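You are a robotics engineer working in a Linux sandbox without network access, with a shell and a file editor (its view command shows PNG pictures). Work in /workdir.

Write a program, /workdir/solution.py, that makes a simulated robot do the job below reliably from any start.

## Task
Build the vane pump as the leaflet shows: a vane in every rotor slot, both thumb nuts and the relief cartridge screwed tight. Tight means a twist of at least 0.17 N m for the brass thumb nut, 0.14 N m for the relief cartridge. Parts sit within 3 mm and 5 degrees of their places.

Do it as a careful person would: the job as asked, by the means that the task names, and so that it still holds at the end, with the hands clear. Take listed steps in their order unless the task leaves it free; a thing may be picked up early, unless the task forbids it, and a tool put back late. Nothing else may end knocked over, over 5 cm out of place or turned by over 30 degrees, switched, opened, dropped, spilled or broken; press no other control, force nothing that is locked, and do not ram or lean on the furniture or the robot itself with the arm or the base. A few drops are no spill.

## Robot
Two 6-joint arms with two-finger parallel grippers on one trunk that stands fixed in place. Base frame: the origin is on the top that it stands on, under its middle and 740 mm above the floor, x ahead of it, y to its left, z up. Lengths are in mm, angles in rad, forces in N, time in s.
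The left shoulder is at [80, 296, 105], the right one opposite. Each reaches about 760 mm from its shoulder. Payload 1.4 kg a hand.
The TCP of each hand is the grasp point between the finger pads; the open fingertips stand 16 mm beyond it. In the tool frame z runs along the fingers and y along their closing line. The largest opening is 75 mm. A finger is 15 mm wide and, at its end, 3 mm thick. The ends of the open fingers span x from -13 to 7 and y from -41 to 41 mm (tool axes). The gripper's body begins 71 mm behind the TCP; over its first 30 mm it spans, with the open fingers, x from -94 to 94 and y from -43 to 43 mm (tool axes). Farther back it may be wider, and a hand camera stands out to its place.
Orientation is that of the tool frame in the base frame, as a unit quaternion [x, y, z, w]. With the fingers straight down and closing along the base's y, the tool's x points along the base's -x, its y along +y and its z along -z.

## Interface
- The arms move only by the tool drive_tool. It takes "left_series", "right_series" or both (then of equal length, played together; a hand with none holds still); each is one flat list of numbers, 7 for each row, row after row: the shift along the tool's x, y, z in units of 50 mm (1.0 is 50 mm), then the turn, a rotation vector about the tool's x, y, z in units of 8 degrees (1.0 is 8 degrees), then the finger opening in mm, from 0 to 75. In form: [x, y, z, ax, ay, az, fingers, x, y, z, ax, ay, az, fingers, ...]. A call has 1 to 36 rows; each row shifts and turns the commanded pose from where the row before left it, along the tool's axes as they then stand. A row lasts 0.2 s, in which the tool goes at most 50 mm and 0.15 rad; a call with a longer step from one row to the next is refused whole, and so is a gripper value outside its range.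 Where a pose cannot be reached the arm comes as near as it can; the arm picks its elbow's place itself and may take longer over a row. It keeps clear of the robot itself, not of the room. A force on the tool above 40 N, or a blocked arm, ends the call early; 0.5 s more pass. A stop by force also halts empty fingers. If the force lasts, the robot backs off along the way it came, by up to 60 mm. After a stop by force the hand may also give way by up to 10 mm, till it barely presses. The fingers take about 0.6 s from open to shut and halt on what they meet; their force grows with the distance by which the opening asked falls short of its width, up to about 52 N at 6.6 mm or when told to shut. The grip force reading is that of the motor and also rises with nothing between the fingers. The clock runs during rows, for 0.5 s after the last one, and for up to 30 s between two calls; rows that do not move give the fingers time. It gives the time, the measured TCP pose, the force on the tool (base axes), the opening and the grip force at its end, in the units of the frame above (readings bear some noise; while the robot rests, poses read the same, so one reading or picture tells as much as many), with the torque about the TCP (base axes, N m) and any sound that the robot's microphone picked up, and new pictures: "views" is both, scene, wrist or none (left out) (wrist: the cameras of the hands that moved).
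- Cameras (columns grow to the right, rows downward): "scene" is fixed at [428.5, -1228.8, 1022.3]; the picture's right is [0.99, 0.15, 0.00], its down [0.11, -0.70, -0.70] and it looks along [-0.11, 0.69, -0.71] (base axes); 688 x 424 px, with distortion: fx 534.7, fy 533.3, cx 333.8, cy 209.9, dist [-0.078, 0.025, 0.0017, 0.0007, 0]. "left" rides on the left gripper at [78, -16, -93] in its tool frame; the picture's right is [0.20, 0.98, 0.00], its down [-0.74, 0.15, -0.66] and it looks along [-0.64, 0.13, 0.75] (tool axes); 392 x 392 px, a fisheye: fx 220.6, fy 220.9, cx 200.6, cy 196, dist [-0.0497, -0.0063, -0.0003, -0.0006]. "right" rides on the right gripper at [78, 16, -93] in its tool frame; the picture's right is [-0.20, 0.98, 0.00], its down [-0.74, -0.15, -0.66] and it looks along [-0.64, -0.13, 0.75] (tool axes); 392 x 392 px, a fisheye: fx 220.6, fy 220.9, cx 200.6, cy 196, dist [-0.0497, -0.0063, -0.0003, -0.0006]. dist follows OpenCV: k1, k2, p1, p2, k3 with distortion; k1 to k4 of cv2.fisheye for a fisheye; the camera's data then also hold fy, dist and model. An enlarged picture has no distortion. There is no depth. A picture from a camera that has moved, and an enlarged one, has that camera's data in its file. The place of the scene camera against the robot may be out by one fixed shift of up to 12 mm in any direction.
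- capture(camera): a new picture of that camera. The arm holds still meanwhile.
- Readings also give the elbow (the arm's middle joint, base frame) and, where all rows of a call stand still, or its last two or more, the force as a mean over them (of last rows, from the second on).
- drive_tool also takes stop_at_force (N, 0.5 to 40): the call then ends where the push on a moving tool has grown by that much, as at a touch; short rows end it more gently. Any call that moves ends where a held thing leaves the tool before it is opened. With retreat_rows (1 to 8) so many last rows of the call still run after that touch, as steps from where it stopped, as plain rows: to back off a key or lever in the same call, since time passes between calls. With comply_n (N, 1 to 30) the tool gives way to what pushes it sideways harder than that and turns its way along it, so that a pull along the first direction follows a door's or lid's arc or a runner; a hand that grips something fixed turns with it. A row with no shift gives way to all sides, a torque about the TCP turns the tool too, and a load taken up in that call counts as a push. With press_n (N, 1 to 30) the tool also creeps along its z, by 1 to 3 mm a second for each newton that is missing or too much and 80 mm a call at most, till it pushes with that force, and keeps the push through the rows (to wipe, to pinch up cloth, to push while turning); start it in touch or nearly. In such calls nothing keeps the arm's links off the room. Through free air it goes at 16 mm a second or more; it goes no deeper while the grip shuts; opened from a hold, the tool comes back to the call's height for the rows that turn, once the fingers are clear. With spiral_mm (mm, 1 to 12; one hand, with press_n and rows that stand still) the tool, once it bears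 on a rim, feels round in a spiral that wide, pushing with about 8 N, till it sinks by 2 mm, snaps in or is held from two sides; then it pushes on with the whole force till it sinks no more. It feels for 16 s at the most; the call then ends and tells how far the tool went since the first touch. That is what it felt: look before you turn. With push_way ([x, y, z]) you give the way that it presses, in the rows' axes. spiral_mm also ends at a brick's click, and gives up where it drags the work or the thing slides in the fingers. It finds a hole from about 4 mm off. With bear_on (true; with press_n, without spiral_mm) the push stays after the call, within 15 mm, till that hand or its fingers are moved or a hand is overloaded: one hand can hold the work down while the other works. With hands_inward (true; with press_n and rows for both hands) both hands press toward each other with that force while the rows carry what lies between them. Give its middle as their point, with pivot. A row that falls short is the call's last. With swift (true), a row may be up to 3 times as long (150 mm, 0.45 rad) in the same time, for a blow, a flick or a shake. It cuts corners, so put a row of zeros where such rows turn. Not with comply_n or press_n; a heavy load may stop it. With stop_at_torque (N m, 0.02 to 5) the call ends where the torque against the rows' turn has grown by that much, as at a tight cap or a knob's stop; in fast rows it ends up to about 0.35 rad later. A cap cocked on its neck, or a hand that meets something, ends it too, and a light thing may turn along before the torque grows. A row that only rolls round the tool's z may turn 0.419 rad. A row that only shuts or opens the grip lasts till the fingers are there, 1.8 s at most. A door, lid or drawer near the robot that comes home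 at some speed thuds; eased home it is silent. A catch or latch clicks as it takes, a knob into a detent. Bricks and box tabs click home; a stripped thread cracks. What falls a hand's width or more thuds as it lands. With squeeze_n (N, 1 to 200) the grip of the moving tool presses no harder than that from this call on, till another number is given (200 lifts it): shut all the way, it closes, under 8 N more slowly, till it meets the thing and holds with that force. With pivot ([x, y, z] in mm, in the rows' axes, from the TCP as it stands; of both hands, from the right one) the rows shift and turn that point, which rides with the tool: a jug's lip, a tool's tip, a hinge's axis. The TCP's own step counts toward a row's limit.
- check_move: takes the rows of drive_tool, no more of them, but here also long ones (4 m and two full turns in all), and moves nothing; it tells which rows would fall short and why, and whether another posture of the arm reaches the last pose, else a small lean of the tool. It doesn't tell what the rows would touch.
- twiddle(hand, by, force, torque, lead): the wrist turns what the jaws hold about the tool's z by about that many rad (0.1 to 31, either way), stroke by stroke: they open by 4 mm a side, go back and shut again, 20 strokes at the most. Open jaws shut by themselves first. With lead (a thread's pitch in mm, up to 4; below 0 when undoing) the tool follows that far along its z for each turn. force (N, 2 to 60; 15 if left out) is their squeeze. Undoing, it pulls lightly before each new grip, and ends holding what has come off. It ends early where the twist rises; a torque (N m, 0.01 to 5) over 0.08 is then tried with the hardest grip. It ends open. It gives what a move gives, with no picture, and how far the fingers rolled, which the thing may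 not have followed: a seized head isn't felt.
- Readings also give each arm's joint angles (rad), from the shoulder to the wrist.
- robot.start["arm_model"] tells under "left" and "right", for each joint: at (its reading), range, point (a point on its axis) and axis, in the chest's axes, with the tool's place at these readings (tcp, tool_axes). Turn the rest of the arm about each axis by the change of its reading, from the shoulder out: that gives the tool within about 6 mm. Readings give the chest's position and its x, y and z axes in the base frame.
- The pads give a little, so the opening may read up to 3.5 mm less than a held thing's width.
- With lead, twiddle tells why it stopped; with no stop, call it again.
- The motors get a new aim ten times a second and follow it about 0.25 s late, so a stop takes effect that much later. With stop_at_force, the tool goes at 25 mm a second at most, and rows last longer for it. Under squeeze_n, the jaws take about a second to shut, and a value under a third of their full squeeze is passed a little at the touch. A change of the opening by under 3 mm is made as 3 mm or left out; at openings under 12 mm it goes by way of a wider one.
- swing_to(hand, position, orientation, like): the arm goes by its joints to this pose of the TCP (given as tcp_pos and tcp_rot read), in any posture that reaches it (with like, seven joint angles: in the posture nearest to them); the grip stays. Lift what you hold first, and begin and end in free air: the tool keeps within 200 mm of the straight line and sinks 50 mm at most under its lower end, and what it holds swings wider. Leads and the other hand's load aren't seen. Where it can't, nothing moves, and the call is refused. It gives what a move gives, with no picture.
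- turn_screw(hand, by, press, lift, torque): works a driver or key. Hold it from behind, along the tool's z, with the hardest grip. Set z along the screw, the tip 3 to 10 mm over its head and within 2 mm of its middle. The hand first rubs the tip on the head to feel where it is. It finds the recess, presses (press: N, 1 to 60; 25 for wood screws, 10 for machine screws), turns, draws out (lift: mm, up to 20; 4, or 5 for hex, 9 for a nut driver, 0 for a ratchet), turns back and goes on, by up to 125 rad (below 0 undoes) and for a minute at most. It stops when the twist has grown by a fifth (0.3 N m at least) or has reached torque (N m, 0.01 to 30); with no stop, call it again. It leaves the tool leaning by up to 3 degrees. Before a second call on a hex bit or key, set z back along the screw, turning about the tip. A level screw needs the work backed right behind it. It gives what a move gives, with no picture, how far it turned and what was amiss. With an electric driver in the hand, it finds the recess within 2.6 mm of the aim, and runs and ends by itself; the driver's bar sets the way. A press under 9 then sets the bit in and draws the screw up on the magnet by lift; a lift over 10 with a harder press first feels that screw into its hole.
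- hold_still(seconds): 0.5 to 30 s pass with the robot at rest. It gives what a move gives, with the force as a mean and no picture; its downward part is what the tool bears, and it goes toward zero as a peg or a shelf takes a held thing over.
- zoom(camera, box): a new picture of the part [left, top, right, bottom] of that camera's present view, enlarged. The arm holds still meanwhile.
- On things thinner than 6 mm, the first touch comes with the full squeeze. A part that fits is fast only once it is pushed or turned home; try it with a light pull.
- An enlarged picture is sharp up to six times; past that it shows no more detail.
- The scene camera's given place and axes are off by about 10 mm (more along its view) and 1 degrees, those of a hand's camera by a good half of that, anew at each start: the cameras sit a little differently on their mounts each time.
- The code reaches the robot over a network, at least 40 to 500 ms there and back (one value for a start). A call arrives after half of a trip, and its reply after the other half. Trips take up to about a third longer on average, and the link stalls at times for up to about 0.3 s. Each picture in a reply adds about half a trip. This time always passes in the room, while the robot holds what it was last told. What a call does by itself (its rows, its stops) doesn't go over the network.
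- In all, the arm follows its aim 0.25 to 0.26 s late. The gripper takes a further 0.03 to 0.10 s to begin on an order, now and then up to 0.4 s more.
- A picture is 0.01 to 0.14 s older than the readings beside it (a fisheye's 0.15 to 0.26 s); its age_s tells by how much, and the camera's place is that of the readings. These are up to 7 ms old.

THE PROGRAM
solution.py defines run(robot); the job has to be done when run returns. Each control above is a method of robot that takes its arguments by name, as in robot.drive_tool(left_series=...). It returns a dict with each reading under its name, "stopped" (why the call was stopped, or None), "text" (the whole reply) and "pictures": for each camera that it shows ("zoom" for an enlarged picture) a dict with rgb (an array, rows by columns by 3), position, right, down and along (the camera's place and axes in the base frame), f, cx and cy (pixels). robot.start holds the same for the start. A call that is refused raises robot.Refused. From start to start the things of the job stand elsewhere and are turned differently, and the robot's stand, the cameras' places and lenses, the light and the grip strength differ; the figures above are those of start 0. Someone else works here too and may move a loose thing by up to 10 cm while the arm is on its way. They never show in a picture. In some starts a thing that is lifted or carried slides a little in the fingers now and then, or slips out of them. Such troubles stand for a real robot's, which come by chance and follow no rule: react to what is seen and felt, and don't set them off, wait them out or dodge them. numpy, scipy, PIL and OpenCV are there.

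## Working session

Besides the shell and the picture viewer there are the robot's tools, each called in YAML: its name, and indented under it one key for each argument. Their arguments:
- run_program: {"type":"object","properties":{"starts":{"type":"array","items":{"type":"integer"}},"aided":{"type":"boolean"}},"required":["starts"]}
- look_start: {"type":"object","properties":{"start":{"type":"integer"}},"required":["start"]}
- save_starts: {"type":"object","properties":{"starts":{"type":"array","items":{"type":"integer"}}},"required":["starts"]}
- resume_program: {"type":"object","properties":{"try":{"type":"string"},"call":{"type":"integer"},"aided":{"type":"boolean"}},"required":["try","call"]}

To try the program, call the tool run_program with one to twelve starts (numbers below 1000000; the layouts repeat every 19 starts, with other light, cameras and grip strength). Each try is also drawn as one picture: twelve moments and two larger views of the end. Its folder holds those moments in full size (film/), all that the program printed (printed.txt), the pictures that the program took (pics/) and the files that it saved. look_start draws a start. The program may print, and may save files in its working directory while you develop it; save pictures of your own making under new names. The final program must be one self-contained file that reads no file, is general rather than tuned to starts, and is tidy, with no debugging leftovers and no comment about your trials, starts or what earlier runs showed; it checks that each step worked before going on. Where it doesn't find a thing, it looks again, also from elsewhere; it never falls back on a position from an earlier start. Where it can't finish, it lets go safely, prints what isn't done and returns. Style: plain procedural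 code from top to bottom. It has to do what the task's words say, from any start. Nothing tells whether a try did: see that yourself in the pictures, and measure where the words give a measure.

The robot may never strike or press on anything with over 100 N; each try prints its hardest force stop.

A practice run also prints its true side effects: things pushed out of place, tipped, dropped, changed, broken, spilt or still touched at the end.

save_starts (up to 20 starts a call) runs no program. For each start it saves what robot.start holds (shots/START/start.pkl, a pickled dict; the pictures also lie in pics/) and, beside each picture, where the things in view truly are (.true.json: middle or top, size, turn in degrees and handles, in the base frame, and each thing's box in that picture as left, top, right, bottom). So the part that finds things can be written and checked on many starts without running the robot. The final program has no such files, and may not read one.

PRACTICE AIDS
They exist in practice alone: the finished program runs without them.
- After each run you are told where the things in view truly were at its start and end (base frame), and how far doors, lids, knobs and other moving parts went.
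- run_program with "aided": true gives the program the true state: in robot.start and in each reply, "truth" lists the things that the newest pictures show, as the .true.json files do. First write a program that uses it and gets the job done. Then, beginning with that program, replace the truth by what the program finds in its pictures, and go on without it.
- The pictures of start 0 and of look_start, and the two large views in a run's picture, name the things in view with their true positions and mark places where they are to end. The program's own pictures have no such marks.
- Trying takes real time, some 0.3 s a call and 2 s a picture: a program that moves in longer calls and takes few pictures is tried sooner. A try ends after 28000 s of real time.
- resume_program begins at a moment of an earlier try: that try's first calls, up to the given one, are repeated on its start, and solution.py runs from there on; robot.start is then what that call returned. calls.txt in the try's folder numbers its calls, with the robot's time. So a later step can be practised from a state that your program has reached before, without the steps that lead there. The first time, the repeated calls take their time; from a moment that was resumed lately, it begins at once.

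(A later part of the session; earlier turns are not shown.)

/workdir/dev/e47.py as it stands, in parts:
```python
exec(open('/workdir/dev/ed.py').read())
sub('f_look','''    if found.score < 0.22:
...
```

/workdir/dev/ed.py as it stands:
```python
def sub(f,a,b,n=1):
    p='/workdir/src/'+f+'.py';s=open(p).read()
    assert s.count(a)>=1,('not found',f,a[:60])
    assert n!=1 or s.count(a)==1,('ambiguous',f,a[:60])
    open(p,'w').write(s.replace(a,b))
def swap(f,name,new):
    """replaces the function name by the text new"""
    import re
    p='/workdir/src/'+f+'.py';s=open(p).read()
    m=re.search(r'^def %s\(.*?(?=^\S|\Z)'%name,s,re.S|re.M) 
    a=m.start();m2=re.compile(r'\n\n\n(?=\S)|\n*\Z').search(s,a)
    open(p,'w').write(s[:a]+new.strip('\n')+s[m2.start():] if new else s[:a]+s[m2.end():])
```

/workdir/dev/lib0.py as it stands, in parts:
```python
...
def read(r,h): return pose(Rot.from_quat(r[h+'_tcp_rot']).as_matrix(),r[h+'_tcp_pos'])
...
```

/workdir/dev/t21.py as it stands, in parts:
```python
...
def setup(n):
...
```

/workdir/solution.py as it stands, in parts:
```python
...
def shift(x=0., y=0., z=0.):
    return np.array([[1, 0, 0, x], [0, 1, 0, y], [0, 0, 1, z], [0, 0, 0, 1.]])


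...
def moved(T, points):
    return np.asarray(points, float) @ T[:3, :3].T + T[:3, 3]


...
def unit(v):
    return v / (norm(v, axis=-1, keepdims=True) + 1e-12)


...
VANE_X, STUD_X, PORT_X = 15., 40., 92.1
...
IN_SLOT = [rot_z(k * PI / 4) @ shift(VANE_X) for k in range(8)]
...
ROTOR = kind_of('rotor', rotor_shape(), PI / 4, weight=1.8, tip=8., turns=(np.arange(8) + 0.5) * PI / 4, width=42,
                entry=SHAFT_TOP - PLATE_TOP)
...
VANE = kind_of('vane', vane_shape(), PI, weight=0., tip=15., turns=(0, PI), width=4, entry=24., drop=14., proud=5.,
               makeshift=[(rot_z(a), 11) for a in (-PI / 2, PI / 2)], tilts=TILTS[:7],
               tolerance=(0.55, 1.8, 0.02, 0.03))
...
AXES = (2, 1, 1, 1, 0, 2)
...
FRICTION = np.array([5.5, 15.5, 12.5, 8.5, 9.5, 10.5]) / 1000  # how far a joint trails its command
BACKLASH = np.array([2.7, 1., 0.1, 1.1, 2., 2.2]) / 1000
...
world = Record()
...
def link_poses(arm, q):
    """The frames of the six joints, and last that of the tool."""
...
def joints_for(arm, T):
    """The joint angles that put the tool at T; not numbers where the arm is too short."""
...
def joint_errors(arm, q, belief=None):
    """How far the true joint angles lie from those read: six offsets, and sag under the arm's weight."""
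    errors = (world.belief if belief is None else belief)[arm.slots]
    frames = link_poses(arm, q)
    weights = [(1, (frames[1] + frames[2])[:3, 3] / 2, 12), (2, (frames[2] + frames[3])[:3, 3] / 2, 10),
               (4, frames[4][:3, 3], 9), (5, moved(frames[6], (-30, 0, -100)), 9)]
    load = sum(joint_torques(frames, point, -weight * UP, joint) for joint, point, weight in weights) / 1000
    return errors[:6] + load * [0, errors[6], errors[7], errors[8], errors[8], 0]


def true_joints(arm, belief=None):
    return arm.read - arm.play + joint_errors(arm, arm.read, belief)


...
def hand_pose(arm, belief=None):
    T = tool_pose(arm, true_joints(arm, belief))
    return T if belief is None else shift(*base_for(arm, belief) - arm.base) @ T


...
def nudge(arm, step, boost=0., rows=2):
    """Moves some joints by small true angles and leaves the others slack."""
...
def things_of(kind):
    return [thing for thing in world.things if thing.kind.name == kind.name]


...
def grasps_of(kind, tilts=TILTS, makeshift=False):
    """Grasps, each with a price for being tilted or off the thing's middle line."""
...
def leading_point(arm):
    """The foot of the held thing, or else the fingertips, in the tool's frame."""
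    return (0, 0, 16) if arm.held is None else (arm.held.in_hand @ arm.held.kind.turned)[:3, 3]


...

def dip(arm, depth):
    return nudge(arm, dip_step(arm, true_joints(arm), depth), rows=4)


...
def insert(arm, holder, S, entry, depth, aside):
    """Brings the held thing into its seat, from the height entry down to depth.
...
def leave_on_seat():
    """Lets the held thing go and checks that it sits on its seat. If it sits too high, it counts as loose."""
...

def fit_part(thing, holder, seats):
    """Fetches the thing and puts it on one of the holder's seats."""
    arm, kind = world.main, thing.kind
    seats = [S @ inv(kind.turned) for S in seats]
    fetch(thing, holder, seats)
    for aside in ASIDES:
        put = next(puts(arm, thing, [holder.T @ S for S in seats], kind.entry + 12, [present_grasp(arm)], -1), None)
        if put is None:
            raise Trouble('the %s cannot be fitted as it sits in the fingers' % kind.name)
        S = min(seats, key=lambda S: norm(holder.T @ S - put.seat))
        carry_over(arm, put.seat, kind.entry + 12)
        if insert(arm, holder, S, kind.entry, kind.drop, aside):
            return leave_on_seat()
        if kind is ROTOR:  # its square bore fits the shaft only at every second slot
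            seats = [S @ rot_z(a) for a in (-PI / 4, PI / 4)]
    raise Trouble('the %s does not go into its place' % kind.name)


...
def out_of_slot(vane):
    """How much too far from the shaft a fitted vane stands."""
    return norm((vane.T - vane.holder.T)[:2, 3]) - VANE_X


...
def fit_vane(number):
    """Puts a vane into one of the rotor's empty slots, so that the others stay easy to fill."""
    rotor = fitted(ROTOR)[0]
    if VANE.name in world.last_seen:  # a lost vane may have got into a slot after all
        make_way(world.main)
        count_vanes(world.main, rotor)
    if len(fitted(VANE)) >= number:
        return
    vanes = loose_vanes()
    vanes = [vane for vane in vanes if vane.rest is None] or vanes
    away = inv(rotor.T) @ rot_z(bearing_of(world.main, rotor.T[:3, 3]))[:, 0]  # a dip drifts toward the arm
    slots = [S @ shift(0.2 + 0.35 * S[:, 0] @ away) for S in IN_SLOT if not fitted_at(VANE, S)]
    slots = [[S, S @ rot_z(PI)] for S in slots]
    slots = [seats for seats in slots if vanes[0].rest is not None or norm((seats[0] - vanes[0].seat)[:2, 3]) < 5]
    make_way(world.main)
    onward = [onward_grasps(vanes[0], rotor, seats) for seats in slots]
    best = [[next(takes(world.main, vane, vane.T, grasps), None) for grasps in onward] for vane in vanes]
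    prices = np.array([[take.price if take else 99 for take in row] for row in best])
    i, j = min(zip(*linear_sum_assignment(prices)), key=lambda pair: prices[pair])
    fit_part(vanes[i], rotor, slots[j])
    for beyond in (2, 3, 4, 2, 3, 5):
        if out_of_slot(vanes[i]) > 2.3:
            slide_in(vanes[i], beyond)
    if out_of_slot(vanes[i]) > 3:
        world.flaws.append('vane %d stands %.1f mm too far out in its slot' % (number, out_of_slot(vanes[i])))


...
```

View /workdir/v/a.png

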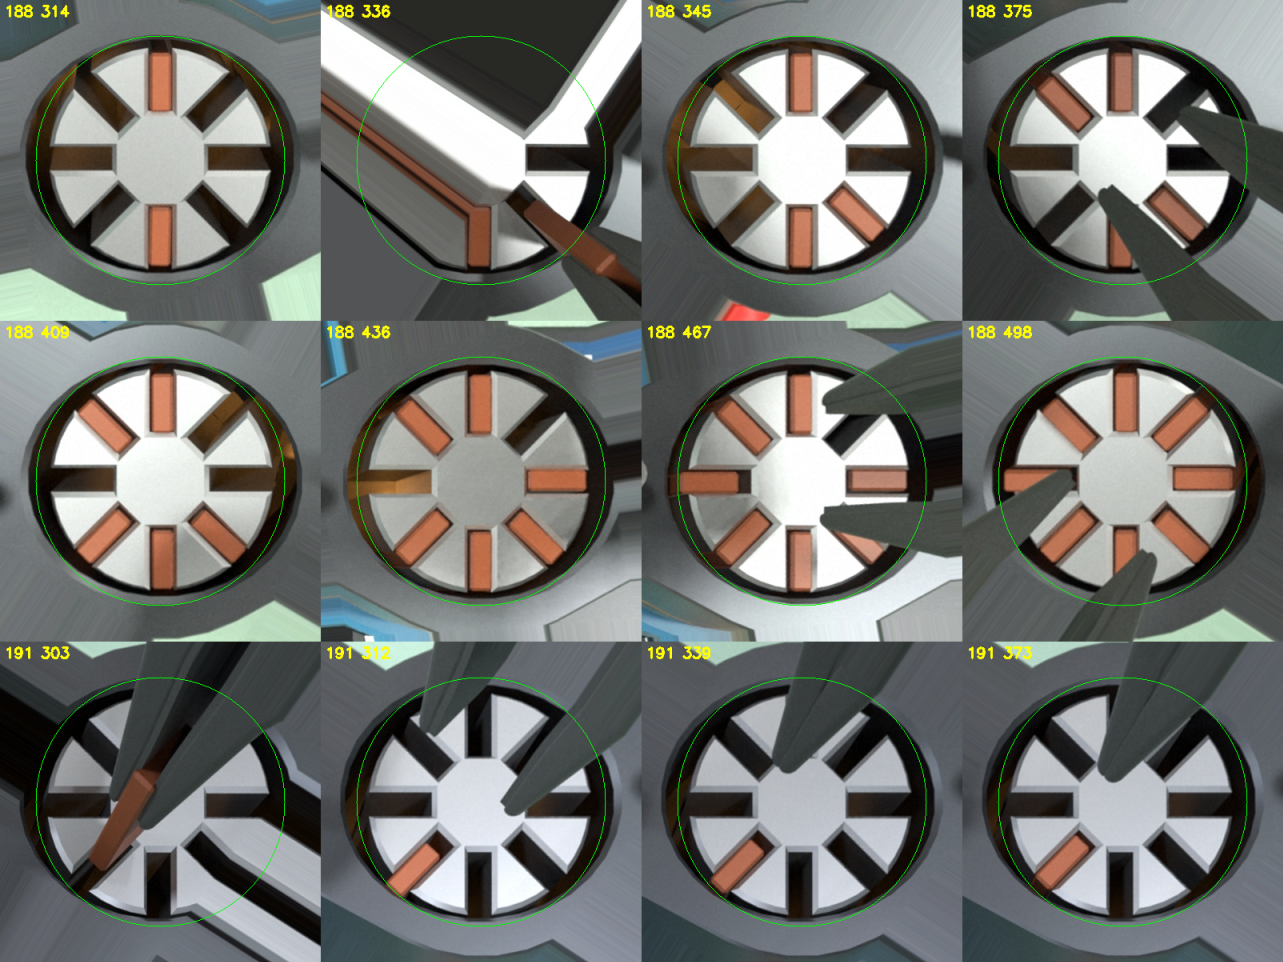

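```bash
cd /workdir; cat > /tmp/e3.py <<'E'
exec(open('/workdir/dev/ed.py').read())
sub('h_hand','''def dip(arm, depth):''','''def wrist_step(arm, point, way):
    """The step of the wrist's pitch and yaw that shifts a point of the hand sideways by way, both in the base frame."""
    frames = link_poses(arm, true_joints(arm))
    J = np.array([np.cross(frames[k][:3, AXES[k]], point - frames[k][:3, 3])[:2] for k in (3, 4)]).T
    return np.r_[0, 0, 0, np.linalg.solve(J, way[:2]), 0]


def dip(arm, depth):''')
sub('i_job','''    frames = link_poses(arm, q)
    J = np.array([np.cross(frames[k][:3, AXES[k]], top - frames[k][:3, 3])[:2] for k in (3, 4)]).T
    inward = np.r_[0, 0, 0, np.linalg.solve(J, -outward[:2]), 0]
''','''    inward = wrist_step(arm, top, -outward)
''')
sub('i_job','''def fit_part(thing, holder, seats):''','''def draw_inward(arm, rotor):
    """Brings the held vane back toward the shaft, if the dip into its slot has made it drift outward."""
    for boost in (0, 0.2, 0.4):
        foot = moved(hand_pose(arm), leading_point(arm))
        outward = (foot - rotor.T[:3, 3]) * [1, 1, 0]
        if norm(outward) > VANE_X + 1:
            nudge(arm, wrist_step(arm, foot, (VANE_X + 0.3) * unit(outward) - outward), boost)


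def fit_part(thing, holder, seats):''')
sub('i_job','''        if insert(arm, holder, S, kind.entry, kind.drop, aside):
            return leave_on_seat()''','''        if insert(arm, holder, S, kind.entry, kind.drop, aside):
            if kind is VANE:
                draw_inward(arm, holder)
            return leave_on_seat()''')
sub('i_job','out_of_slot(vanes[i]) > 2.3','out_of_slot(vanes[i]) > 2')
E
python /tmp/e3.py; python dev/build.py solution.py; diff dev/final_048.py solution.py
cat > /tmp/sm.py <<'E'
import sys;sys.argv=sys.argv[:1]
src=open('/workdir/dev/t21.py').read().split("if __name__")[0];exec(src)
setup(0);arm=world.main;P=world.pump.T;rotor=things_of(ROTOR)[0];rotor.T=P@shift(0,0,52)
v=things_of(VANE)[0];G=grasps_of(VANE)[0].G;arm.held=v;v.in_hand=inv(G)
def send(arm,aims,grip=None,**k):
    a=aims[-1];d=a-arm.read;q=arm.read+np.sign(d)*np.maximum(abs(d)-FRICTION,0)
    arm.play=np.clip(arm.play+q-arm.read,-BACKLASH,BACKLASH);arm.read=q;arm.aim=a;print('  sent',(inv(rotor.T@S)@hand_pose(arm)@v.in_hand)[:3,3])
for S in IN_SLOT[::2]:
    q=joints_for(arm,rotor.T@S@shift(2.5,0,13)@G);arm.read=arm.aim=q-joint_errors(arm,q);arm.play*=0
    print((inv(rotor.T@S)@hand_pose(arm)@v.in_hand)[:3,3]);draw_inward(arm,rotor)
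E
python /tmp/sm.py
```

```text
2482 lines; longest 120
UNDEFINED in solid {'step'}
unused _
unused in search {'score'}
1770a1771,1777
> def wrist_step(arm, point, way):
>     """The step of the wrist's pitch and yaw that shifts a point of the hand sideways by way, both in the base frame."""
>     frames = link_poses(arm, true_joints(arm))
>     J = np.array([np.cross(frames[k][:3, AXES[k]], point - frames[k][:3, 3])[:2] for k in (3, 4)]).T
>     return np.r_[0, 0, 0, np.linalg.solve(J, way[:2]), 0]
> 
> 
2129a2137,2145
> def draw_inward(arm, rotor):
>     """Brings the held vane back toward the shaft, if the dip into its slot has made it drift outward."""
>     for boost in (0, 0.2, 0.4):
>         foot = moved(hand_pose(arm), leading_point(arm))
>         outward = (foot - rotor.T[:3, 3]) * [1, 1, 0]
>         if norm(outward) > VANE_X + 1:
>             nudge(arm, wrist_step(arm, foot, (VANE_X + 0.3) * unit(outward) - outward), boost)
> 
> 
2141a2158,2159
>             if kind is VANE:
>                 draw_inward(arm, holder)
2188,2190c2206
<     frames = link_poses(arm, q)
<     J = np.array([np.cross(frames[k][:3, AXES[k]], top - frames[k][:3, 3])[:2] for k in (3, 4)]).T
<     inward = np.r_[0, 0, 0, np.linalg.solve(J, -outward[:2]), 0]
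---
>     inward = wrist_step(arm, top, -outward)
2220c2236
<         if out_of_slot(vanes[i]) > 2.3:
---
>         if out_of_slot(vanes[i]) > 2:
[ 2.47 -0.05 12.98]
  sent [ 0.33 -0.02 13.45]
[ 2.43  0.02 12.98]
  sent [ 0.35  0.01 13.35]
[ 2.51  0.07 12.97]
  sent [ 0.32  0.07 13.47]
[ 2.56 -0.02 12.97]
  sent [ 0.35 -0.03 13.34]
```

```bash
cd /workdir; cp solution.py dev/final_050.py; rm -rf dev/src_050; cp -r src dev/src_050
```

```text
(no output)
```

run_program:
  starts: [196,199,200,201,203,205,206,207,209,211,212,217]
  aided: false

```text
start 196: the program ran to its end; ended at 381 s after 180 calls; force stops 0; side effects: none; picture: runs/050_start196/film.png
truly, at the start (base frame, mm): bronze port plate middle [647.0, 73.0, 4.0], turned 121.0 degrees; cam ring middle [478.0, 159.0, 12.0], turned 113.0 degrees; pump vane middle [252.0, 148.0, 16.0], turned -50.0 degrees; pump vane middle [278.0, 117.0, 16.0], turned -50.0 degrees; clear pump cover middle [528.0, -129.0, 6.0], turned 154.0 degrees; brass thumb nut middle [120.0, -177.0, 7.0], turned 120.0 degrees; brass thumb nut middle [343.0, -97.0, 7.0], turned 28.0 degrees; relief cartridge middle [281.0, -113.0, 13.0], turned -95.0 degrees; leaflet middle [537.0, -235.0, 142.0], turned -128.0 degrees; vane holder middle [219.0, 94.0, 6.0], turned -140.0 degrees; leaflet middle [470.0, -552.0, 133.0], turned 0.0 degrees; cartridge holder middle [75.0, -65.0, 9.0], turned -180.0 degrees
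truly, at the end (base frame, mm): bronze port plate middle [567.0, 224.0, 4.0], turned 123.0 degrees; cam ring middle [478.0, 159.0, 12.0], turned 113.0 degrees; pump vane middle [252.0, 148.0, 16.0], turned -50.0 degrees; pump vane middle [278.0, 117.0, 16.0], turned -50.0 degrees; clear pump cover middle [528.0, -129.0, 6.0], turned 154.0 degrees; brass thumb nut middle [120.0, -177.0, 7.0], turned 120.0 degrees; brass thumb nut middle [343.0, -97.0, 7.0], turned 28.0 degrees; relief cartridge middle [281.0, -113.0, 13.0], turned -95.0 degrees; blanking plate middle [150.0, -725.0, 9.0], turned 90.0 degrees; vane holder middle [219.0, 94.0, 6.0], turned -140.0 degrees; plug-on coil middle [123.0, -788.0, 13.0], turned -6.0 degrees; plug-on coil middle [65.0, -788.0, 13.0], turned 8.0 degrees; plug-on coil middle [178.0, -788.0, 13.0], turned 4.0 degrees; leaflet middle [470.0, -552.0, 133.0], turned 0.0 degrees
Trouble: no arm can fetch the port plate.
Trouble: no arm can fetch the port plate.
Trouble: no arm can fetch the port plate.
Trouble: no arm can fetch the port plate.
Trouble: no arm can fetch the port plate.
Trouble: no arm can fetch the port plate.
Trouble: no arm can fetch the port plate.
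Not done: port plate, rotor, cam ring, vane 1, vane 2, vane 3, vane 4, vane 5, vane 6, vane 7, vane 8, cover, first thumb nut, second thumb nut, relief cartridge.

start 199: the program ran to its end; ended at 1817 s after 1603 calls; force stops 0; side effects: none; picture: runs/050_start199/film.png
truly, at the start (base frame, mm): bronze port plate middle [282.0, 169.0, 4.0], turned 113.0 degrees; cam ring middle [432.0, -95.0, 12.0], turned 47.0 degrees; slotted rotor middle [126.0, -46.0, 12.0], turned -75.0 degrees; pump vane middle [178.0, -232.0, 16.0], turned 14.0 degrees; pump vane middle [188.0, -271.0, 16.0], turned 14.0 degrees; pump vane middle [197.0, -309.0, 16.0], turned 14.0 degrees; pump vane middle [207.0, -348.0, 16.0], turned 14.0 degrees; pump vane middle [217.0, -222.0, 16.0], turned 14.0 degrees; pump vane middle [226.0, -261.0, 16.0], turned 14.0 degrees; pump vane middle [236.0, -300.0, 16.0], turned 14.0 degrees; pump vane middle [245.0, -339.0, 16.0], turned 14.0 degrees; clear pump cover middle [237.0, 323.0, 6.0], turned 28.0 degrees; brass thumb nut middle [451.0, -455.0, 7.0], turned 3.0 degrees; relief cartridge middle [326.0, -256.0, 13.0], turned -27.0 degrees; cartridge holder middle [365.0, -425.0, 9.0], turned -90.0 degrees; vane holder middle [212.0, -285.0, 6.0], turned -76.0 degrees
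truly, at the end (base frame, mm): bronze port plate middle [295.0, -61.0, 48.0], turned 90.0 degrees; cam ring middle [295.0, -60.0, 64.0], turned 90.0 degrees; clear pump cover middle [295.0, -60.0, 82.0], turned -90.0 degrees; brass thumb nut middle [295.0, -100.0, 95.0], turned 143.0 degrees; relief cartridge middle [295.0, -152.0, 39.0], turned -72.0 degrees; vane holder middle [214.0, -285.0, 6.0], turned -76.0 degrees; cartridge holder middle [365.0, -425.0, 9.0], turned -90.0 degrees
Trouble: the cover is not where it was.
The pump is built.

start 200: the program ran to its end; ended at 281 s after 272 calls; force stops 0; side effects: none; picture: runs/050_start200/film.png
truly, at the start (base frame, mm): bronze port plate middle [75.0, -147.0, 4.0], turned -45.0 degrees; cam ring middle [391.0, 36.0, 12.0], turned 84.0 degrees; slotted rotor middle [215.0, -37.0, 12.0], turned -40.0 degrees; pump vane middle [171.0, -388.0, 16.0], turned 1.0 degrees; pump vane middle [172.0, -428.0, 16.0], turned 1.0 degrees; pump vane middle [173.0, -468.0, 16.0], turned 1.0 degrees; pump vane middle [174.0, -508.0, 16.0], turned 1.0 degrees; pump vane middle [211.0, -387.0, 16.0], turned 1.0 degrees; pump vane middle [212.0, -427.0, 16.0], turned 1.0 degrees; pump vane middle [213.0, -467.0, 16.0], turned 1.0 degrees; pump vane middle [214.0, -507.0, 16.0], turned 1.0 degrees; clear pump cover middle [464.0, 144.0, 6.0], turned -6.0 degrees; brass thumb nut middle [400.0, -154.0, 7.0], turned -50.0 degrees; brass thumb nut middle [400.0, -308.0, 7.0], turned 10.0 degrees; relief cartridge middle [468.0, -449.0, 13.0], turned 56.0 degrees; vane holder middle [193.0, -447.0, 6.0], turned -89.0 degrees
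truly, at the end (base frame, mm): bronze port plate middle [75.0, -147.0, 4.0], turned -45.0 degrees; cam ring middle [391.0, 36.0, 12.0], turned 84.0 degrees; pump vane middle [171.0, -388.0, 16.0], turned 1.0 degrees; pump vane middle [172.0, -428.0, 16.0], turned 1.0 degrees; pump vane middle [173.0, -468.0, 16.0], turned 1.0 degrees; pump vane middle [174.0, -508.0, 16.0], turned 1.0 degrees; pump vane middle [211.0, -387.0, 16.0], turned 1.0 degrees; pump vane middle [212.0, -427.0, 16.0], turned 1.0 degrees; pump vane middle [213.0, -467.0, 16.0], turned 1.0 degrees; pump vane middle [214.0, -507.0, 16.0], turned 1.0 degrees; clear pump cover middle [464.0, 144.0, 6.0], turned -6.0 degrees; brass thumb nut middle [400.0, -154.0, 7.0], turned -50.0 degrees; brass thumb nut middle [400.0, -308.0, 7.0], turned 10.0 degrees; relief cartridge middle [468.0, -449.0, 13.0], turned 56.0 degrees; vane holder middle [193.0, -447.0, 6.0], turned -89.0 degrees; cartridge holder middle [365.0, -525.0, 9.0], turned -90.0 degrees
Trouble: the right arm fell short.
Trouble: the right arm fell short.
Trouble: the right arm fell short.
Trouble: the right arm fell short.
Trouble: the right arm fell short.
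Trouble: the right arm fell short.
Trouble: the right arm fell short.
Not done: port plate, rotor, cam ring, vane 1, vane 2, vane 3, vane 4, vane 5, vane 6, vane 7, vane 8, cover, first thumb nut, second thumb nut, relief cartridge.

start 201: the program ran to its end; ended at 2319 s after 1485 calls; force stops 0; side effects: none; picture: runs/050_start201/film.png
truly, at the start (base frame, mm): bronze port plate middle [534.0, 279.0, 4.0], turned -139.0 degrees; cam ring middle [473.0, 77.0, 12.0], turned 38.0 degrees; slotted rotor middle [331.0, 306.0, 12.0], turned -43.0 degrees; pump vane middle [223.0, 102.0, 16.0], turned -75.0 degrees; pump vane middle [185.0, 91.0, 16.0], turned -75.0 degrees; pump vane middle [146.0, 81.0, 16.0], turned -75.0 degrees; pump vane middle [107.0, 71.0, 16.0], turned -75.0 degrees; pump vane middle [234.0, 63.0, 16.0], turned -75.0 degrees; pump vane middle [195.0, 53.0, 16.0], turned -75.0 degrees; pump vane middle [156.0, 43.0, 16.0], turned -75.0 degrees; pump vane middle [118.0, 32.0, 16.0], turned -75.0 degrees; clear pump cover middle [565.0, 444.0, 6.0], turned 73.0 degrees; brass thumb nut middle [52.0, 94.0, 7.0], turned -25.0 degrees; brass thumb nut middle [375.0, -91.0, 7.0], turned 33.0 degrees; relief cartridge middle [30.0, -91.0, 13.0], turned 65.0 degrees; cartridge holder middle [170.0, -134.0, 9.0], turned -135.0 degrees
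truly, at the end (base frame, mm): bronze port plate middle [378.0, 174.0, 48.0], turned -135.0 degrees; cam ring middle [378.0, 174.0, 64.0], turned -135.0 degrees; slotted rotor middle [378.0, 173.0, 64.0], turned -45.0 degrees; clear pump cover middle [378.0, 173.0, 82.0], turned -135.0 degrees; brass thumb nut middle [407.0, 202.0, 95.0], turned 34.0 degrees; brass thumb nut middle [350.0, 145.0, 95.0], turned 120.0 degrees; relief cartridge middle [313.0, 108.0, 39.0], turned -128.0 degrees; cartridge holder middle [170.0, -134.0, 9.0], turned -135.0 degrees; vane holder middle [170.0, 68.0, 6.0], turned -165.0 degrees
Trouble: the cover is not where it was.
The pump is built.

start 203: the program ran to its end; ended at 2077 s after 1220 calls; force stops 0; side effects: none; picture: runs/050_start203/film.png
truly, at the start (base frame, mm): bronze port plate middle [178.0, -224.0, 4.0], turned -5.0 degrees; cam ring middle [388.0, 17.0, 12.0], turned -168.0 degrees; slotted rotor middle [202.0, 239.0, 12.0], turned -132.0 degrees; pump vane middle [418.0, -290.0, 16.0], turned 22.0 degrees; pump vane middle [433.0, -327.0, 16.0], turned 22.0 degrees; pump vane middle [448.0, -364.0, 16.0], turned 22.0 degrees; pump vane middle [463.0, -402.0, 16.0], turned 22.0 degrees; pump vane middle [456.0, -275.0, 16.0], turned 22.0 degrees; pump vane middle [470.0, -312.0, 16.0], turned 22.0 degrees; pump vane middle [485.0, -350.0, 16.0], turned 22.0 degrees; clear pump cover middle [180.0, -39.0, 6.0], turned -145.0 degrees; brass thumb nut middle [591.0, -229.0, 7.0], turned -65.0 degrees; relief cartridge middle [687.0, -417.0, 13.0], turned 166.0 degrees; vane holder middle [459.0, -338.0, 6.0], turned -68.0 degrees; cartridge holder middle [629.0, -325.0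, 9.0], turned -45.0 degrees; leaflet middle [561.0, 95.0, 133.0], turned -45.0 degrees
truly, at the end (base frame, mm): bronze port plate middle [322.0, -117.0, 48.0], turned -45.0 degrees; cam ring middle [322.0, -117.0, 64.0], turned 135.0 degrees; slotted rotor middle [321.0, -117.0, 64.0], turned 135.0 degrees; clear pump cover middle [321.0, -117.0, 82.0], turned 135.0 degrees; brass thumb nut middle [350.0, -145.0, 95.0], turned 137.0 degrees; brass thumb nut middle [293.0, -88.0, 95.0], turned 3.0 degrees; relief cartridge middle [387.0, -182.0, 39.0], turned -154.0 degrees; vane holder middle [461.0, -339.0, 6.0], turned -68.0 degrees
The pump is built.

start 205: the program ran to its end; ended at 2179 s after 1752 calls; force stops 0; side effects: none; picture: runs/050_start205/film.png
truly, at the start (base frame, mm): bronze port plate middle [444.0, -88.0, 4.0], turned -123.0 degrees; cam ring middle [125.0, -76.0, 12.0], turned 103.0 degrees; slotted rotor middle [331.0, 46.0, 12.0], turned -118.0 degrees; pump vane middle [454.0, -337.0, 16.0], turned 55.0 degrees; pump vane middle [487.0, -360.0, 16.0], turned 55.0 degrees; pump vane middle [519.0, -383.0, 16.0], turned 55.0 degrees; pump vane middle [477.0, -305.0, 16.0], turned 55.0 degrees; pump vane middle [510.0, -327.0, 16.0], turned 55.0 degrees; pump vane middle [542.0, -350.0, 16.0], turned 55.0 degrees; pump vane middle [575.0, -373.0, 16.0], turned 55.0 degrees; clear pump cover middle [197.0, 231.0, 6.0], turned -151.0 degrees; brass thumb nut middle [405.0, -384.0, 7.0], turned 118.0 degrees; brass thumb nut middle [659.0, -389.0, 7.0], turned -109.0 degrees; relief cartridge middle [441.0, -239.0, 13.0], turned -129.0 degrees; vane holder middle [514.0, -355.0, 6.0], turned -35.0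 degrees; cartridge holder middle [629.0, -325.0, 9.0], turned -45.0 degrees
truly, at the end (base frame, mm): bronze port plate middle [322.0, -117.0, 48.0], turned -45.0 degrees; cam ring middle [321.0, -116.0, 64.0], turned 135.0 degrees; slotted rotor middle [321.0, -117.0, 64.0], turned -135.0 degrees; pump vane middle [311.0, -128.0, 64.0], turned 45.0 degrees; pump vane middle [321.0, -132.0, 64.0], turned 91.0 degrees; pump vane middle [336.0, -117.0, 64.0], turned 180.0 degrees; pump vane middle [335.0, -131.0, 64.0], turned 135.0 degrees; clear pump cover middle [321.0, -117.0, 82.0], turned -45.0 degrees; brass thumb nut middle [350.0, -145.0, 95.0], turned -49.0 degrees; brass thumb nut middle [293.0, -88.0, 95.0], turned 40.0 degrees; relief cartridge middle [387.0, -182.0, 39.0], turned -156.0 degrees; vane holder middle [517.0, -356.0, 6.0], turned -36.0 degrees; cartridge holder middle [629.0, -325.0, 9.0], turned -45.0 degrees
Trouble: the right arm was stopped: stopped in row 5 (right hand): the held thing left the tool; the commanded pose is now the measured one.
Trouble: the right arm was stopped: stopped in row 4 (right hand): the held thing left the tool; the commanded pose is now the measured one.
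The pump is built.

start 206: the program ran to its end; ended at 1990 s after 1545 calls; force stops 0; side effects: none; picture: runs/050_start206/film.png
truly, at the start (base frame, mm): bronze port plate middle [212.0, 244.0, 4.0], turned -89.0 degrees; cam ring middle [521.0, 364.0, 12.0], turned -61.0 degrees; slotted rotor middle [446.0, 126.0, 12.0], turned -36.0 degrees; clear pump cover middle [758.0, 373.0, 6.0], turned 31.0 degrees; brass thumb nut middle [92.0, 155.0, 7.0], turned 38.0 degrees; brass thumb nut middle [335.0, -151.0, 7.0], turned -146.0 degrees; relief cartridge middle [416.0, 48.0, 13.0], turned -26.0 degrees; cartridge holder middle [170.0, -134.0, 9.0], turned -135.0 degrees; leaflet middle [618.0, -13.0, 133.0], turned -139.0 degrees; vane holder middle [157.0, 29.0, 6.0], turned -128.0 degrees; leaflet middle [793.0, -199.0, 133.0], turned 45.0 degrees
truly, at the end (base frame, mm): cam ring middle [378.0, 173.0, 64.0], turned 45.0 degrees; slotted rotor middle [378.0, 174.0, 64.0], turned -45.0 degrees; clear pump cover middle [378.0, 173.0, 82.0], turned 45.0 degrees; brass thumb nut middle [407.0, 202.0, 95.0], turned 151.0 degrees; brass thumb nut middle [350.0, 145.0, 95.0], turned 57.0 degrees; relief cartridge middle [313.0, 108.0, 39.0], turned -133.0 degrees; cartridge holder middle [170.0, -134.0, 9.0], turned -135.0 degrees; vane holder middle [157.0, 29.0, 6.0], turned -128.0 degrees
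Trouble: the vane is not where it was.
The pump is built.

start 207: the program ran to its end; ended at 1579 s after 1141 calls; force stops 1, the hardest at 40 N; side effects: none; picture: runs/050_start207/film.png
truly, at the start (base frame, mm): bronze port plate middle [183.0, -57.0, 4.0], turned -71.0 degrees; cam ring middle [72.0, 104.0, 12.0], turned -58.0 degrees; slotted rotor middle [209.0, 57.0, 12.0], turned 159.0 degrees; pump vane middle [266.0, -361.0, 16.0], turned 37.0 degrees; pump vane middle [290.0, -393.0, 16.0], turned 37.0 degrees; pump vane middle [314.0, -425.0, 16.0], turned 37.0 degrees; pump vane middle [338.0, -457.0, 16.0], turned 37.0 degrees; pump vane middle [298.0, -337.0, 16.0], turned 37.0 degrees; pump vane middle [322.0, -369.0, 16.0], turned 37.0 degrees; pump vane middle [346.0, -401.0, 16.0], turned 37.0 degrees; pump vane middle [370.0, -433.0, 16.0], turned 37.0 degrees; clear pump cover middle [381.0, -65.0, 6.0], turned 149.0 degrees; brass thumb nut middle [498.0, -277.0, 7.0], turned 12.0 degrees; brass thumb nut middle [589.0, -304.0, 7.0], turned 47.0 degrees; relief cartridge middle [235.0, -215.0, 13.0], turned -7.0 degrees; vane holder middle [318.0, -397.0, 6.0], turned -53.0 degrees
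truly, at the end (base frame, mm): bronze port plate middle [322.0, -188.0, 48.0], turned 135.0 degrees; cam ring middle [322.0, -188.0, 64.0], turned 135.0 degrees; slotted rotor middle [321.0, -187.0, 64.0], turned 136.0 degrees; pump vane middle [336.0, -187.0, 64.0], turned -1.0 degrees; pump vane middle [306.0, -187.0, 64.0], turned 0.0 degrees; pump vane middle [321.0, -202.0, 64.0], turned -89.0 degrees; pump vane middle [321.0, -172.0, 64.0], turned 90.0 degrees; pump vane middle [310.0, -177.0, 64.0], turned -44.0 degrees; pump vane middle [310.0, -198.0, 64.0], turned 45.0 degrees; pump vane middle [333.0, -176.0, 64.0], turned 44.0 degrees; pump vane middle [331.0, -198.0, 64.0], turned -45.0 degrees; clear pump cover middle [321.0, -188.0, 82.0], turned 135.0 degrees; brass thumb nut middle [293.0, -159.0, 95.0], turned 130.0 degrees; brass thumb nut middle [350.0, -216.0, 95.0], turned -90.0 degrees; relief cartridge middle [387.0, -252.0, 39.0], turned -89.0 degrees; vane holder middle [321.0, -401.0, 6.0], turned -52.0 degrees
Trouble: the right arm was stopped: stopped in row 1 (right hand): the force on the tool passed its limit at 40 N (the readings are from after the stop); the commanded pose is now the measured one.
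The pump is built.

start 209: the program ran to its end; ended at 1933 s after 1010 calls; force stops 0; side effects: none; picture: runs/050_start209/film.png
truly, at the start (base frame, mm): bronze port plate middle [174.0, -200.0, 4.0], turned 32.0 degrees; cam ring middle [303.0, -33.0, 12.0], turned -36.0 degrees; slotted rotor middle [215.0, 68.0, 12.0], turned 0.0 degrees; pump vane middle [450.0, -363.0, 16.0], turned 39.0 degrees; pump vane middle [475.0, -394.0, 16.0], turned 39.0 degrees; pump vane middle [501.0, -425.0, 16.0], turned 39.0 degrees; pump vane middle [526.0, -456.0, 16.0], turned 39.0 degrees; pump vane middle [481.0, -338.0, 16.0], turned 39.0 degrees; pump vane middle [506.0, -368.0, 16.0], turned 39.0 degrees; pump vane middle [532.0, -399.0, 16.0], turned 39.0 degrees; pump vane middle [557.0, -430.0, 16.0], turned 39.0 degrees; clear pump cover middle [147.0, 201.0, 6.0], turned -100.0 degrees; brass thumb nut middle [519.0, -596.0, 7.0], turned 36.0 degrees; brass thumb nut middle [356.0, -396.0, 7.0], turned -148.0 degrees; relief cartridge middle [539.0, -308.0, 13.0], turned 73.0 degrees; leaflet middle [694.0, 227.0, 133.0], turned 135.0 degrees
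truly, at the end (base frame, mm): bronze port plate middle [322.0, -188.0, 48.0], turned 135.0 degrees; cam ring middle [322.0, -187.0, 64.0], turned 135.0 degrees; slotted rotor middle [321.0, -187.0, 64.0], turned -45.0 degrees; pump vane middle [311.0, -177.0, 64.0], turned -44.0 degrees; pump vane middle [307.0, -188.0, 64.0], turned 1.0 degrees; pump vane middle [333.0, -198.0, 64.0], turned -45.0 degrees; pump vane middle [321.0, -203.0, 64.0], turned -90.0 degrees; pump vane middle [321.0, -173.0, 64.0], turned 91.0 degrees; pump vane middle [338.0, -187.0, 64.0], turned 1.0 degrees; pump vane middle [311.0, -198.0, 64.0], turned 45.0 degrees; pump vane middle [331.0, -177.0, 64.0], turned 45.0 degrees; clear pump cover middle [147.0, 201.0, 6.0], turned -100.0 degrees; brass thumb nut middle [519.0, -596.0, 7.0], turned 36.0 degrees; brass thumb nut middle [356.0, -396.0, 7.0], turned -148.0 degrees; relief cartridge middle [539.0, -308.0, 13.0], turned 73.0 degrees; vane holder middle [505.0, -397.0, 6.0], turned -51.0 degrees
Trouble: the cover is nowhere to be seen.
Trouble: the cover is nowhere to be seen.
Trouble: the cover is nowhere to be seen.
Trouble: the cover is nowhere to be seen.
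Trouble: the cover is nowhere to be seen.
Trouble: the cover is nowhere to be seen.
Trouble: the cover is nowhere to be seen.
Not done: cover, first thumb nut, second thumb nut, relief cartridge.

start 211: the program ran to its end; ended at 1744 s after 1056 calls; force stops 0; side effects: none; picture: runs/050_start211/film.png
truly, at the start (base frame, mm): bronze port plate middle [125.0, -64.0, 4.0], turned 153.0 degrees; cam ring middle [433.0, -156.0, 12.0], turned -148.0 degrees; slotted rotor middle [369.0, -14.0, 12.0], turned 106.0 degrees; pump vane middle [139.0, -426.0, 16.0], turned 33.0 degrees; pump vane middle [161.0, -460.0, 16.0], turned 33.0 degrees; pump vane middle [182.0, -493.0, 16.0], turned 33.0 degrees; pump vane middle [204.0, -527.0, 16.0], turned 33.0 degrees; pump vane middle [173.0, -404.0, 16.0], turned 33.0 degrees; pump vane middle [194.0, -438.0, 16.0], turned 33.0 degrees; pump vane middle [216.0, -472.0, 16.0], turned 33.0 degrees; pump vane middle [238.0, -505.0, 16.0], turned 33.0 degrees; clear pump cover middle [364.0, 178.0, 6.0], turned 66.0 degrees; brass thumb nut middle [98.0, -175.0, 7.0], turned 14.0 degrees; brass thumb nut middle [328.0, -386.0, 7.0], turned -163.0 degrees; relief cartridge middle [223.0, -640.0, 13.0], turned -35.0 degrees; vane holder middle [188.0, -466.0, 6.0], turned -57.0 degrees
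truly, at the end (base frame, mm): bronze port plate middle [295.0, -160.0, 48.0], turned -90.0 degrees; cam ring middle [295.0, -160.0, 64.0], turned -90.0 degrees; slotted rotor middle [295.0, -160.0, 64.0], turned 90.0 degrees; pump vane middle [305.0, -150.0, 64.0], turned -135.0 degrees; pump vane middle [306.0, -171.0, 64.0], turned 135.0 degrees; pump vane middle [279.0, -160.0, 64.0], turned 180.0 degrees; pump vane middle [309.0, -161.0, 64.0], turned 180.0 degrees; pump vane middle [283.0, -172.0, 64.0], turned 46.0 degrees; pump vane middle [295.0, -176.0, 64.0], turned 90.0 degrees; pump vane middle [283.0, -150.0, 64.0], turned -45.0 degrees; pump vane middle [295.0, -145.0, 64.0], turned 91.0 degrees; clear pump cover middle [295.0, -160.0, 82.0], turned 90.0 degrees; brass thumb nut middle [295.0, -120.0, 95.0], turned 108.0 degrees; brass thumb nut middle [295.0, -200.0, 95.0], turned -29.0 degrees; relief cartridge middle [295.0, -252.0, 39.0], turned -104.0 degrees; vane holder middle [191.0, -469.0, 6.0], turned -57.0 degrees
The pump is built.

start 212: the program ran to its end; ended at 2061 s after 1307 calls; force stops 0; side effects: none; picture: runs/050_start212/film.png
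truly, at the start (base frame, mm): bronze port plate middle [208.0, -247.0, 4.0], turned 46.0 degrees; cam ring middle [240.0, -3.0, 12.0], turned -50.0 degrees; slotted rotor middle [180.0, -85.0, 12.0], turned -17.0 degrees; pump vane middle [471.0, -388.0, 16.0], turned 24.0 degrees; pump vane middle [488.0, -425.0, 16.0], turned 24.0 degrees; pump vane middle [504.0, -461.0, 16.0], turned 24.0 degrees; pump vane middle [520.0, -498.0, 16.0], turned 24.0 degrees; pump vane middle [508.0, -372.0, 16.0], turned 24.0 degrees; pump vane middle [524.0, -409.0, 16.0], turned 24.0 degrees; pump vane middle [541.0, -445.0, 16.0], turned 24.0 degrees; pump vane middle [557.0, -482.0, 16.0], turned 24.0 degrees; clear pump cover middle [76.0, 95.0, 6.0], turned 48.0 degrees; brass thumb nut middle [451.0, -310.0, 7.0], turned 122.0 degrees; brass thumb nut middle [685.0, -285.0, 7.0], turned -46.0 degrees; relief cartridge middle [590.0, -335.0, 13.0], turned -152.0 degrees; leaflet middle [504.0, 4.0, 133.0], turned -48.0 degrees
truly, at the end (base frame, mm): bronze port plate middle [321.0, -187.0, 48.0], turned -45.0 degrees; cam ring middle [322.0, -187.0, 64.0], turned 135.0 degrees; slotted rotor middle [321.0, -187.0, 64.0], turned -45.0 degrees; pump vane middle [311.0, -177.0, 64.0], turned -45.0 degrees; pump vane middle [321.0, -205.0, 64.0], turned 89.0 degrees; pump vane middle [306.0, -188.0, 64.0], turned 0.0 degrees; pump vane middle [336.0, -187.0, 64.0], turned 2.0 degrees; pump vane middle [321.0, -171.0, 64.0], turned 92.0 degrees; pump vane middle [332.0, -198.0, 64.0], turned -44.0 degrees; pump vane middle [310.0, -199.0, 64.0], turned 45.0 degrees; pump vane middle [331.0, -177.0, 64.0], turned 44.0 degrees; clear pump cover middle [321.0, -187.0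, 82.0], turned -45.0 degrees; brass thumb nut middle [293.0, -159.0, 95.0], turned -110.0 degrees; brass thumb nut middle [350.0, -216.0, 95.0], turned 60.0 degrees; relief cartridge middle [387.0, -252.0, 39.0], turned -142.0 degrees; vane holder middle [516.0, -436.0, 6.0], turned -66.0 degrees
Trouble: the right arm was stopped: stopped in row 4 (right hand): the held thing left the tool; the commanded pose is now the measured one.
The pump is built.

start 217: the program ran to its end; ended at 2063 s after 1382 calls; force stops 0; side effects: none; picture: runs/050_start217/film.png
truly, at the start (base frame, mm): bronze port plate middle [241.0, -266.0, 4.0], turned -114.0 degrees; cam ring middle [422.0, -19.0, 12.0], turned 36.0 degrees; slotted rotor middle [87.0, 124.0, 12.0], turned 128.0 degrees; pump vane middle [433.0, -247.0, 16.0], turned 53.0 degrees; pump vane middle [465.0, -271.0, 16.0], turned 53.0 degrees; pump vane middle [497.0, -295.0, 16.0], turned 53.0 degrees; pump vane middle [529.0, -319.0, 16.0], turned 53.0 degrees; pump vane middle [457.0, -215.0, 16.0], turned 53.0 degrees; pump vane middle [489.0, -239.0, 16.0], turned 53.0 degrees; pump vane middle [521.0, -263.0, 16.0], turned 53.0 degrees; pump vane middle [553.0, -287.0, 16.0], turned 53.0 degrees; clear pump cover middle [201.0, 19.0, 6.0], turned 25.0 degrees; brass thumb nut middle [316.0, -455.0, 7.0], turned -163.0 degrees; brass thumb nut middle [402.0, -300.0, 7.0], turned -160.0 degrees; relief cartridge middle [706.0, -328.0, 13.0], turned -133.0 degrees; vane holder middle [493.0, -267.0, 6.0], turned -37.0 degrees
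truly, at the end (base frame, mm): bronze port plate middle [322.0, -117.0, 48.0], turned 136.0 degrees; cam ring middle [321.0, -117.0, 64.0], turned -45.0 degrees; slotted rotor middle [321.0, -117.0, 64.0], turned 135.0 degrees; pump vane middle [336.0, -117.0, 64.0], turned 0.0 degrees; pump vane middle [332.0, -127.0, 64.0], turned -44.0 degrees; pump vane middle [332.0, -106.0, 64.0], turned 45.0 degrees; pump vane middle [306.0, -117.0, 64.0], turned 1.0 degrees; clear pump cover middle [322.0, -117.0, 82.0], turned -45.0 degrees; brass thumb nut middle [293.0, -88.0, 95.0], turned 9.0 degrees; brass thumb nut middle [350.0, -145.0, 95.0], turned -47.0 degrees; relief cartridge middle [387.0, -182.0, 39.0], turned -173.0 degrees; vane holder middle [494.0, -266.0, 6.0], turned -37.0 degrees; cartridge holder middle [629.0, -325.0, 9.0], turned -45.0 degrees
Trouble: the rotor cannot be fitted as it sits in the fingers.
Trouble: the right arm was stopped: stopped in row 5 (right hand): the held thing left the tool; the commanded pose is now the measured one.
Trouble: the cover is not where it was.
Trouble: the right arm was stopped: stopped in row 1 (right hand): the held thing left the tool; the commanded pose is now the measured one.
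Trouble: the fingers did not get round the relief cartridge.
The pump is built.
```

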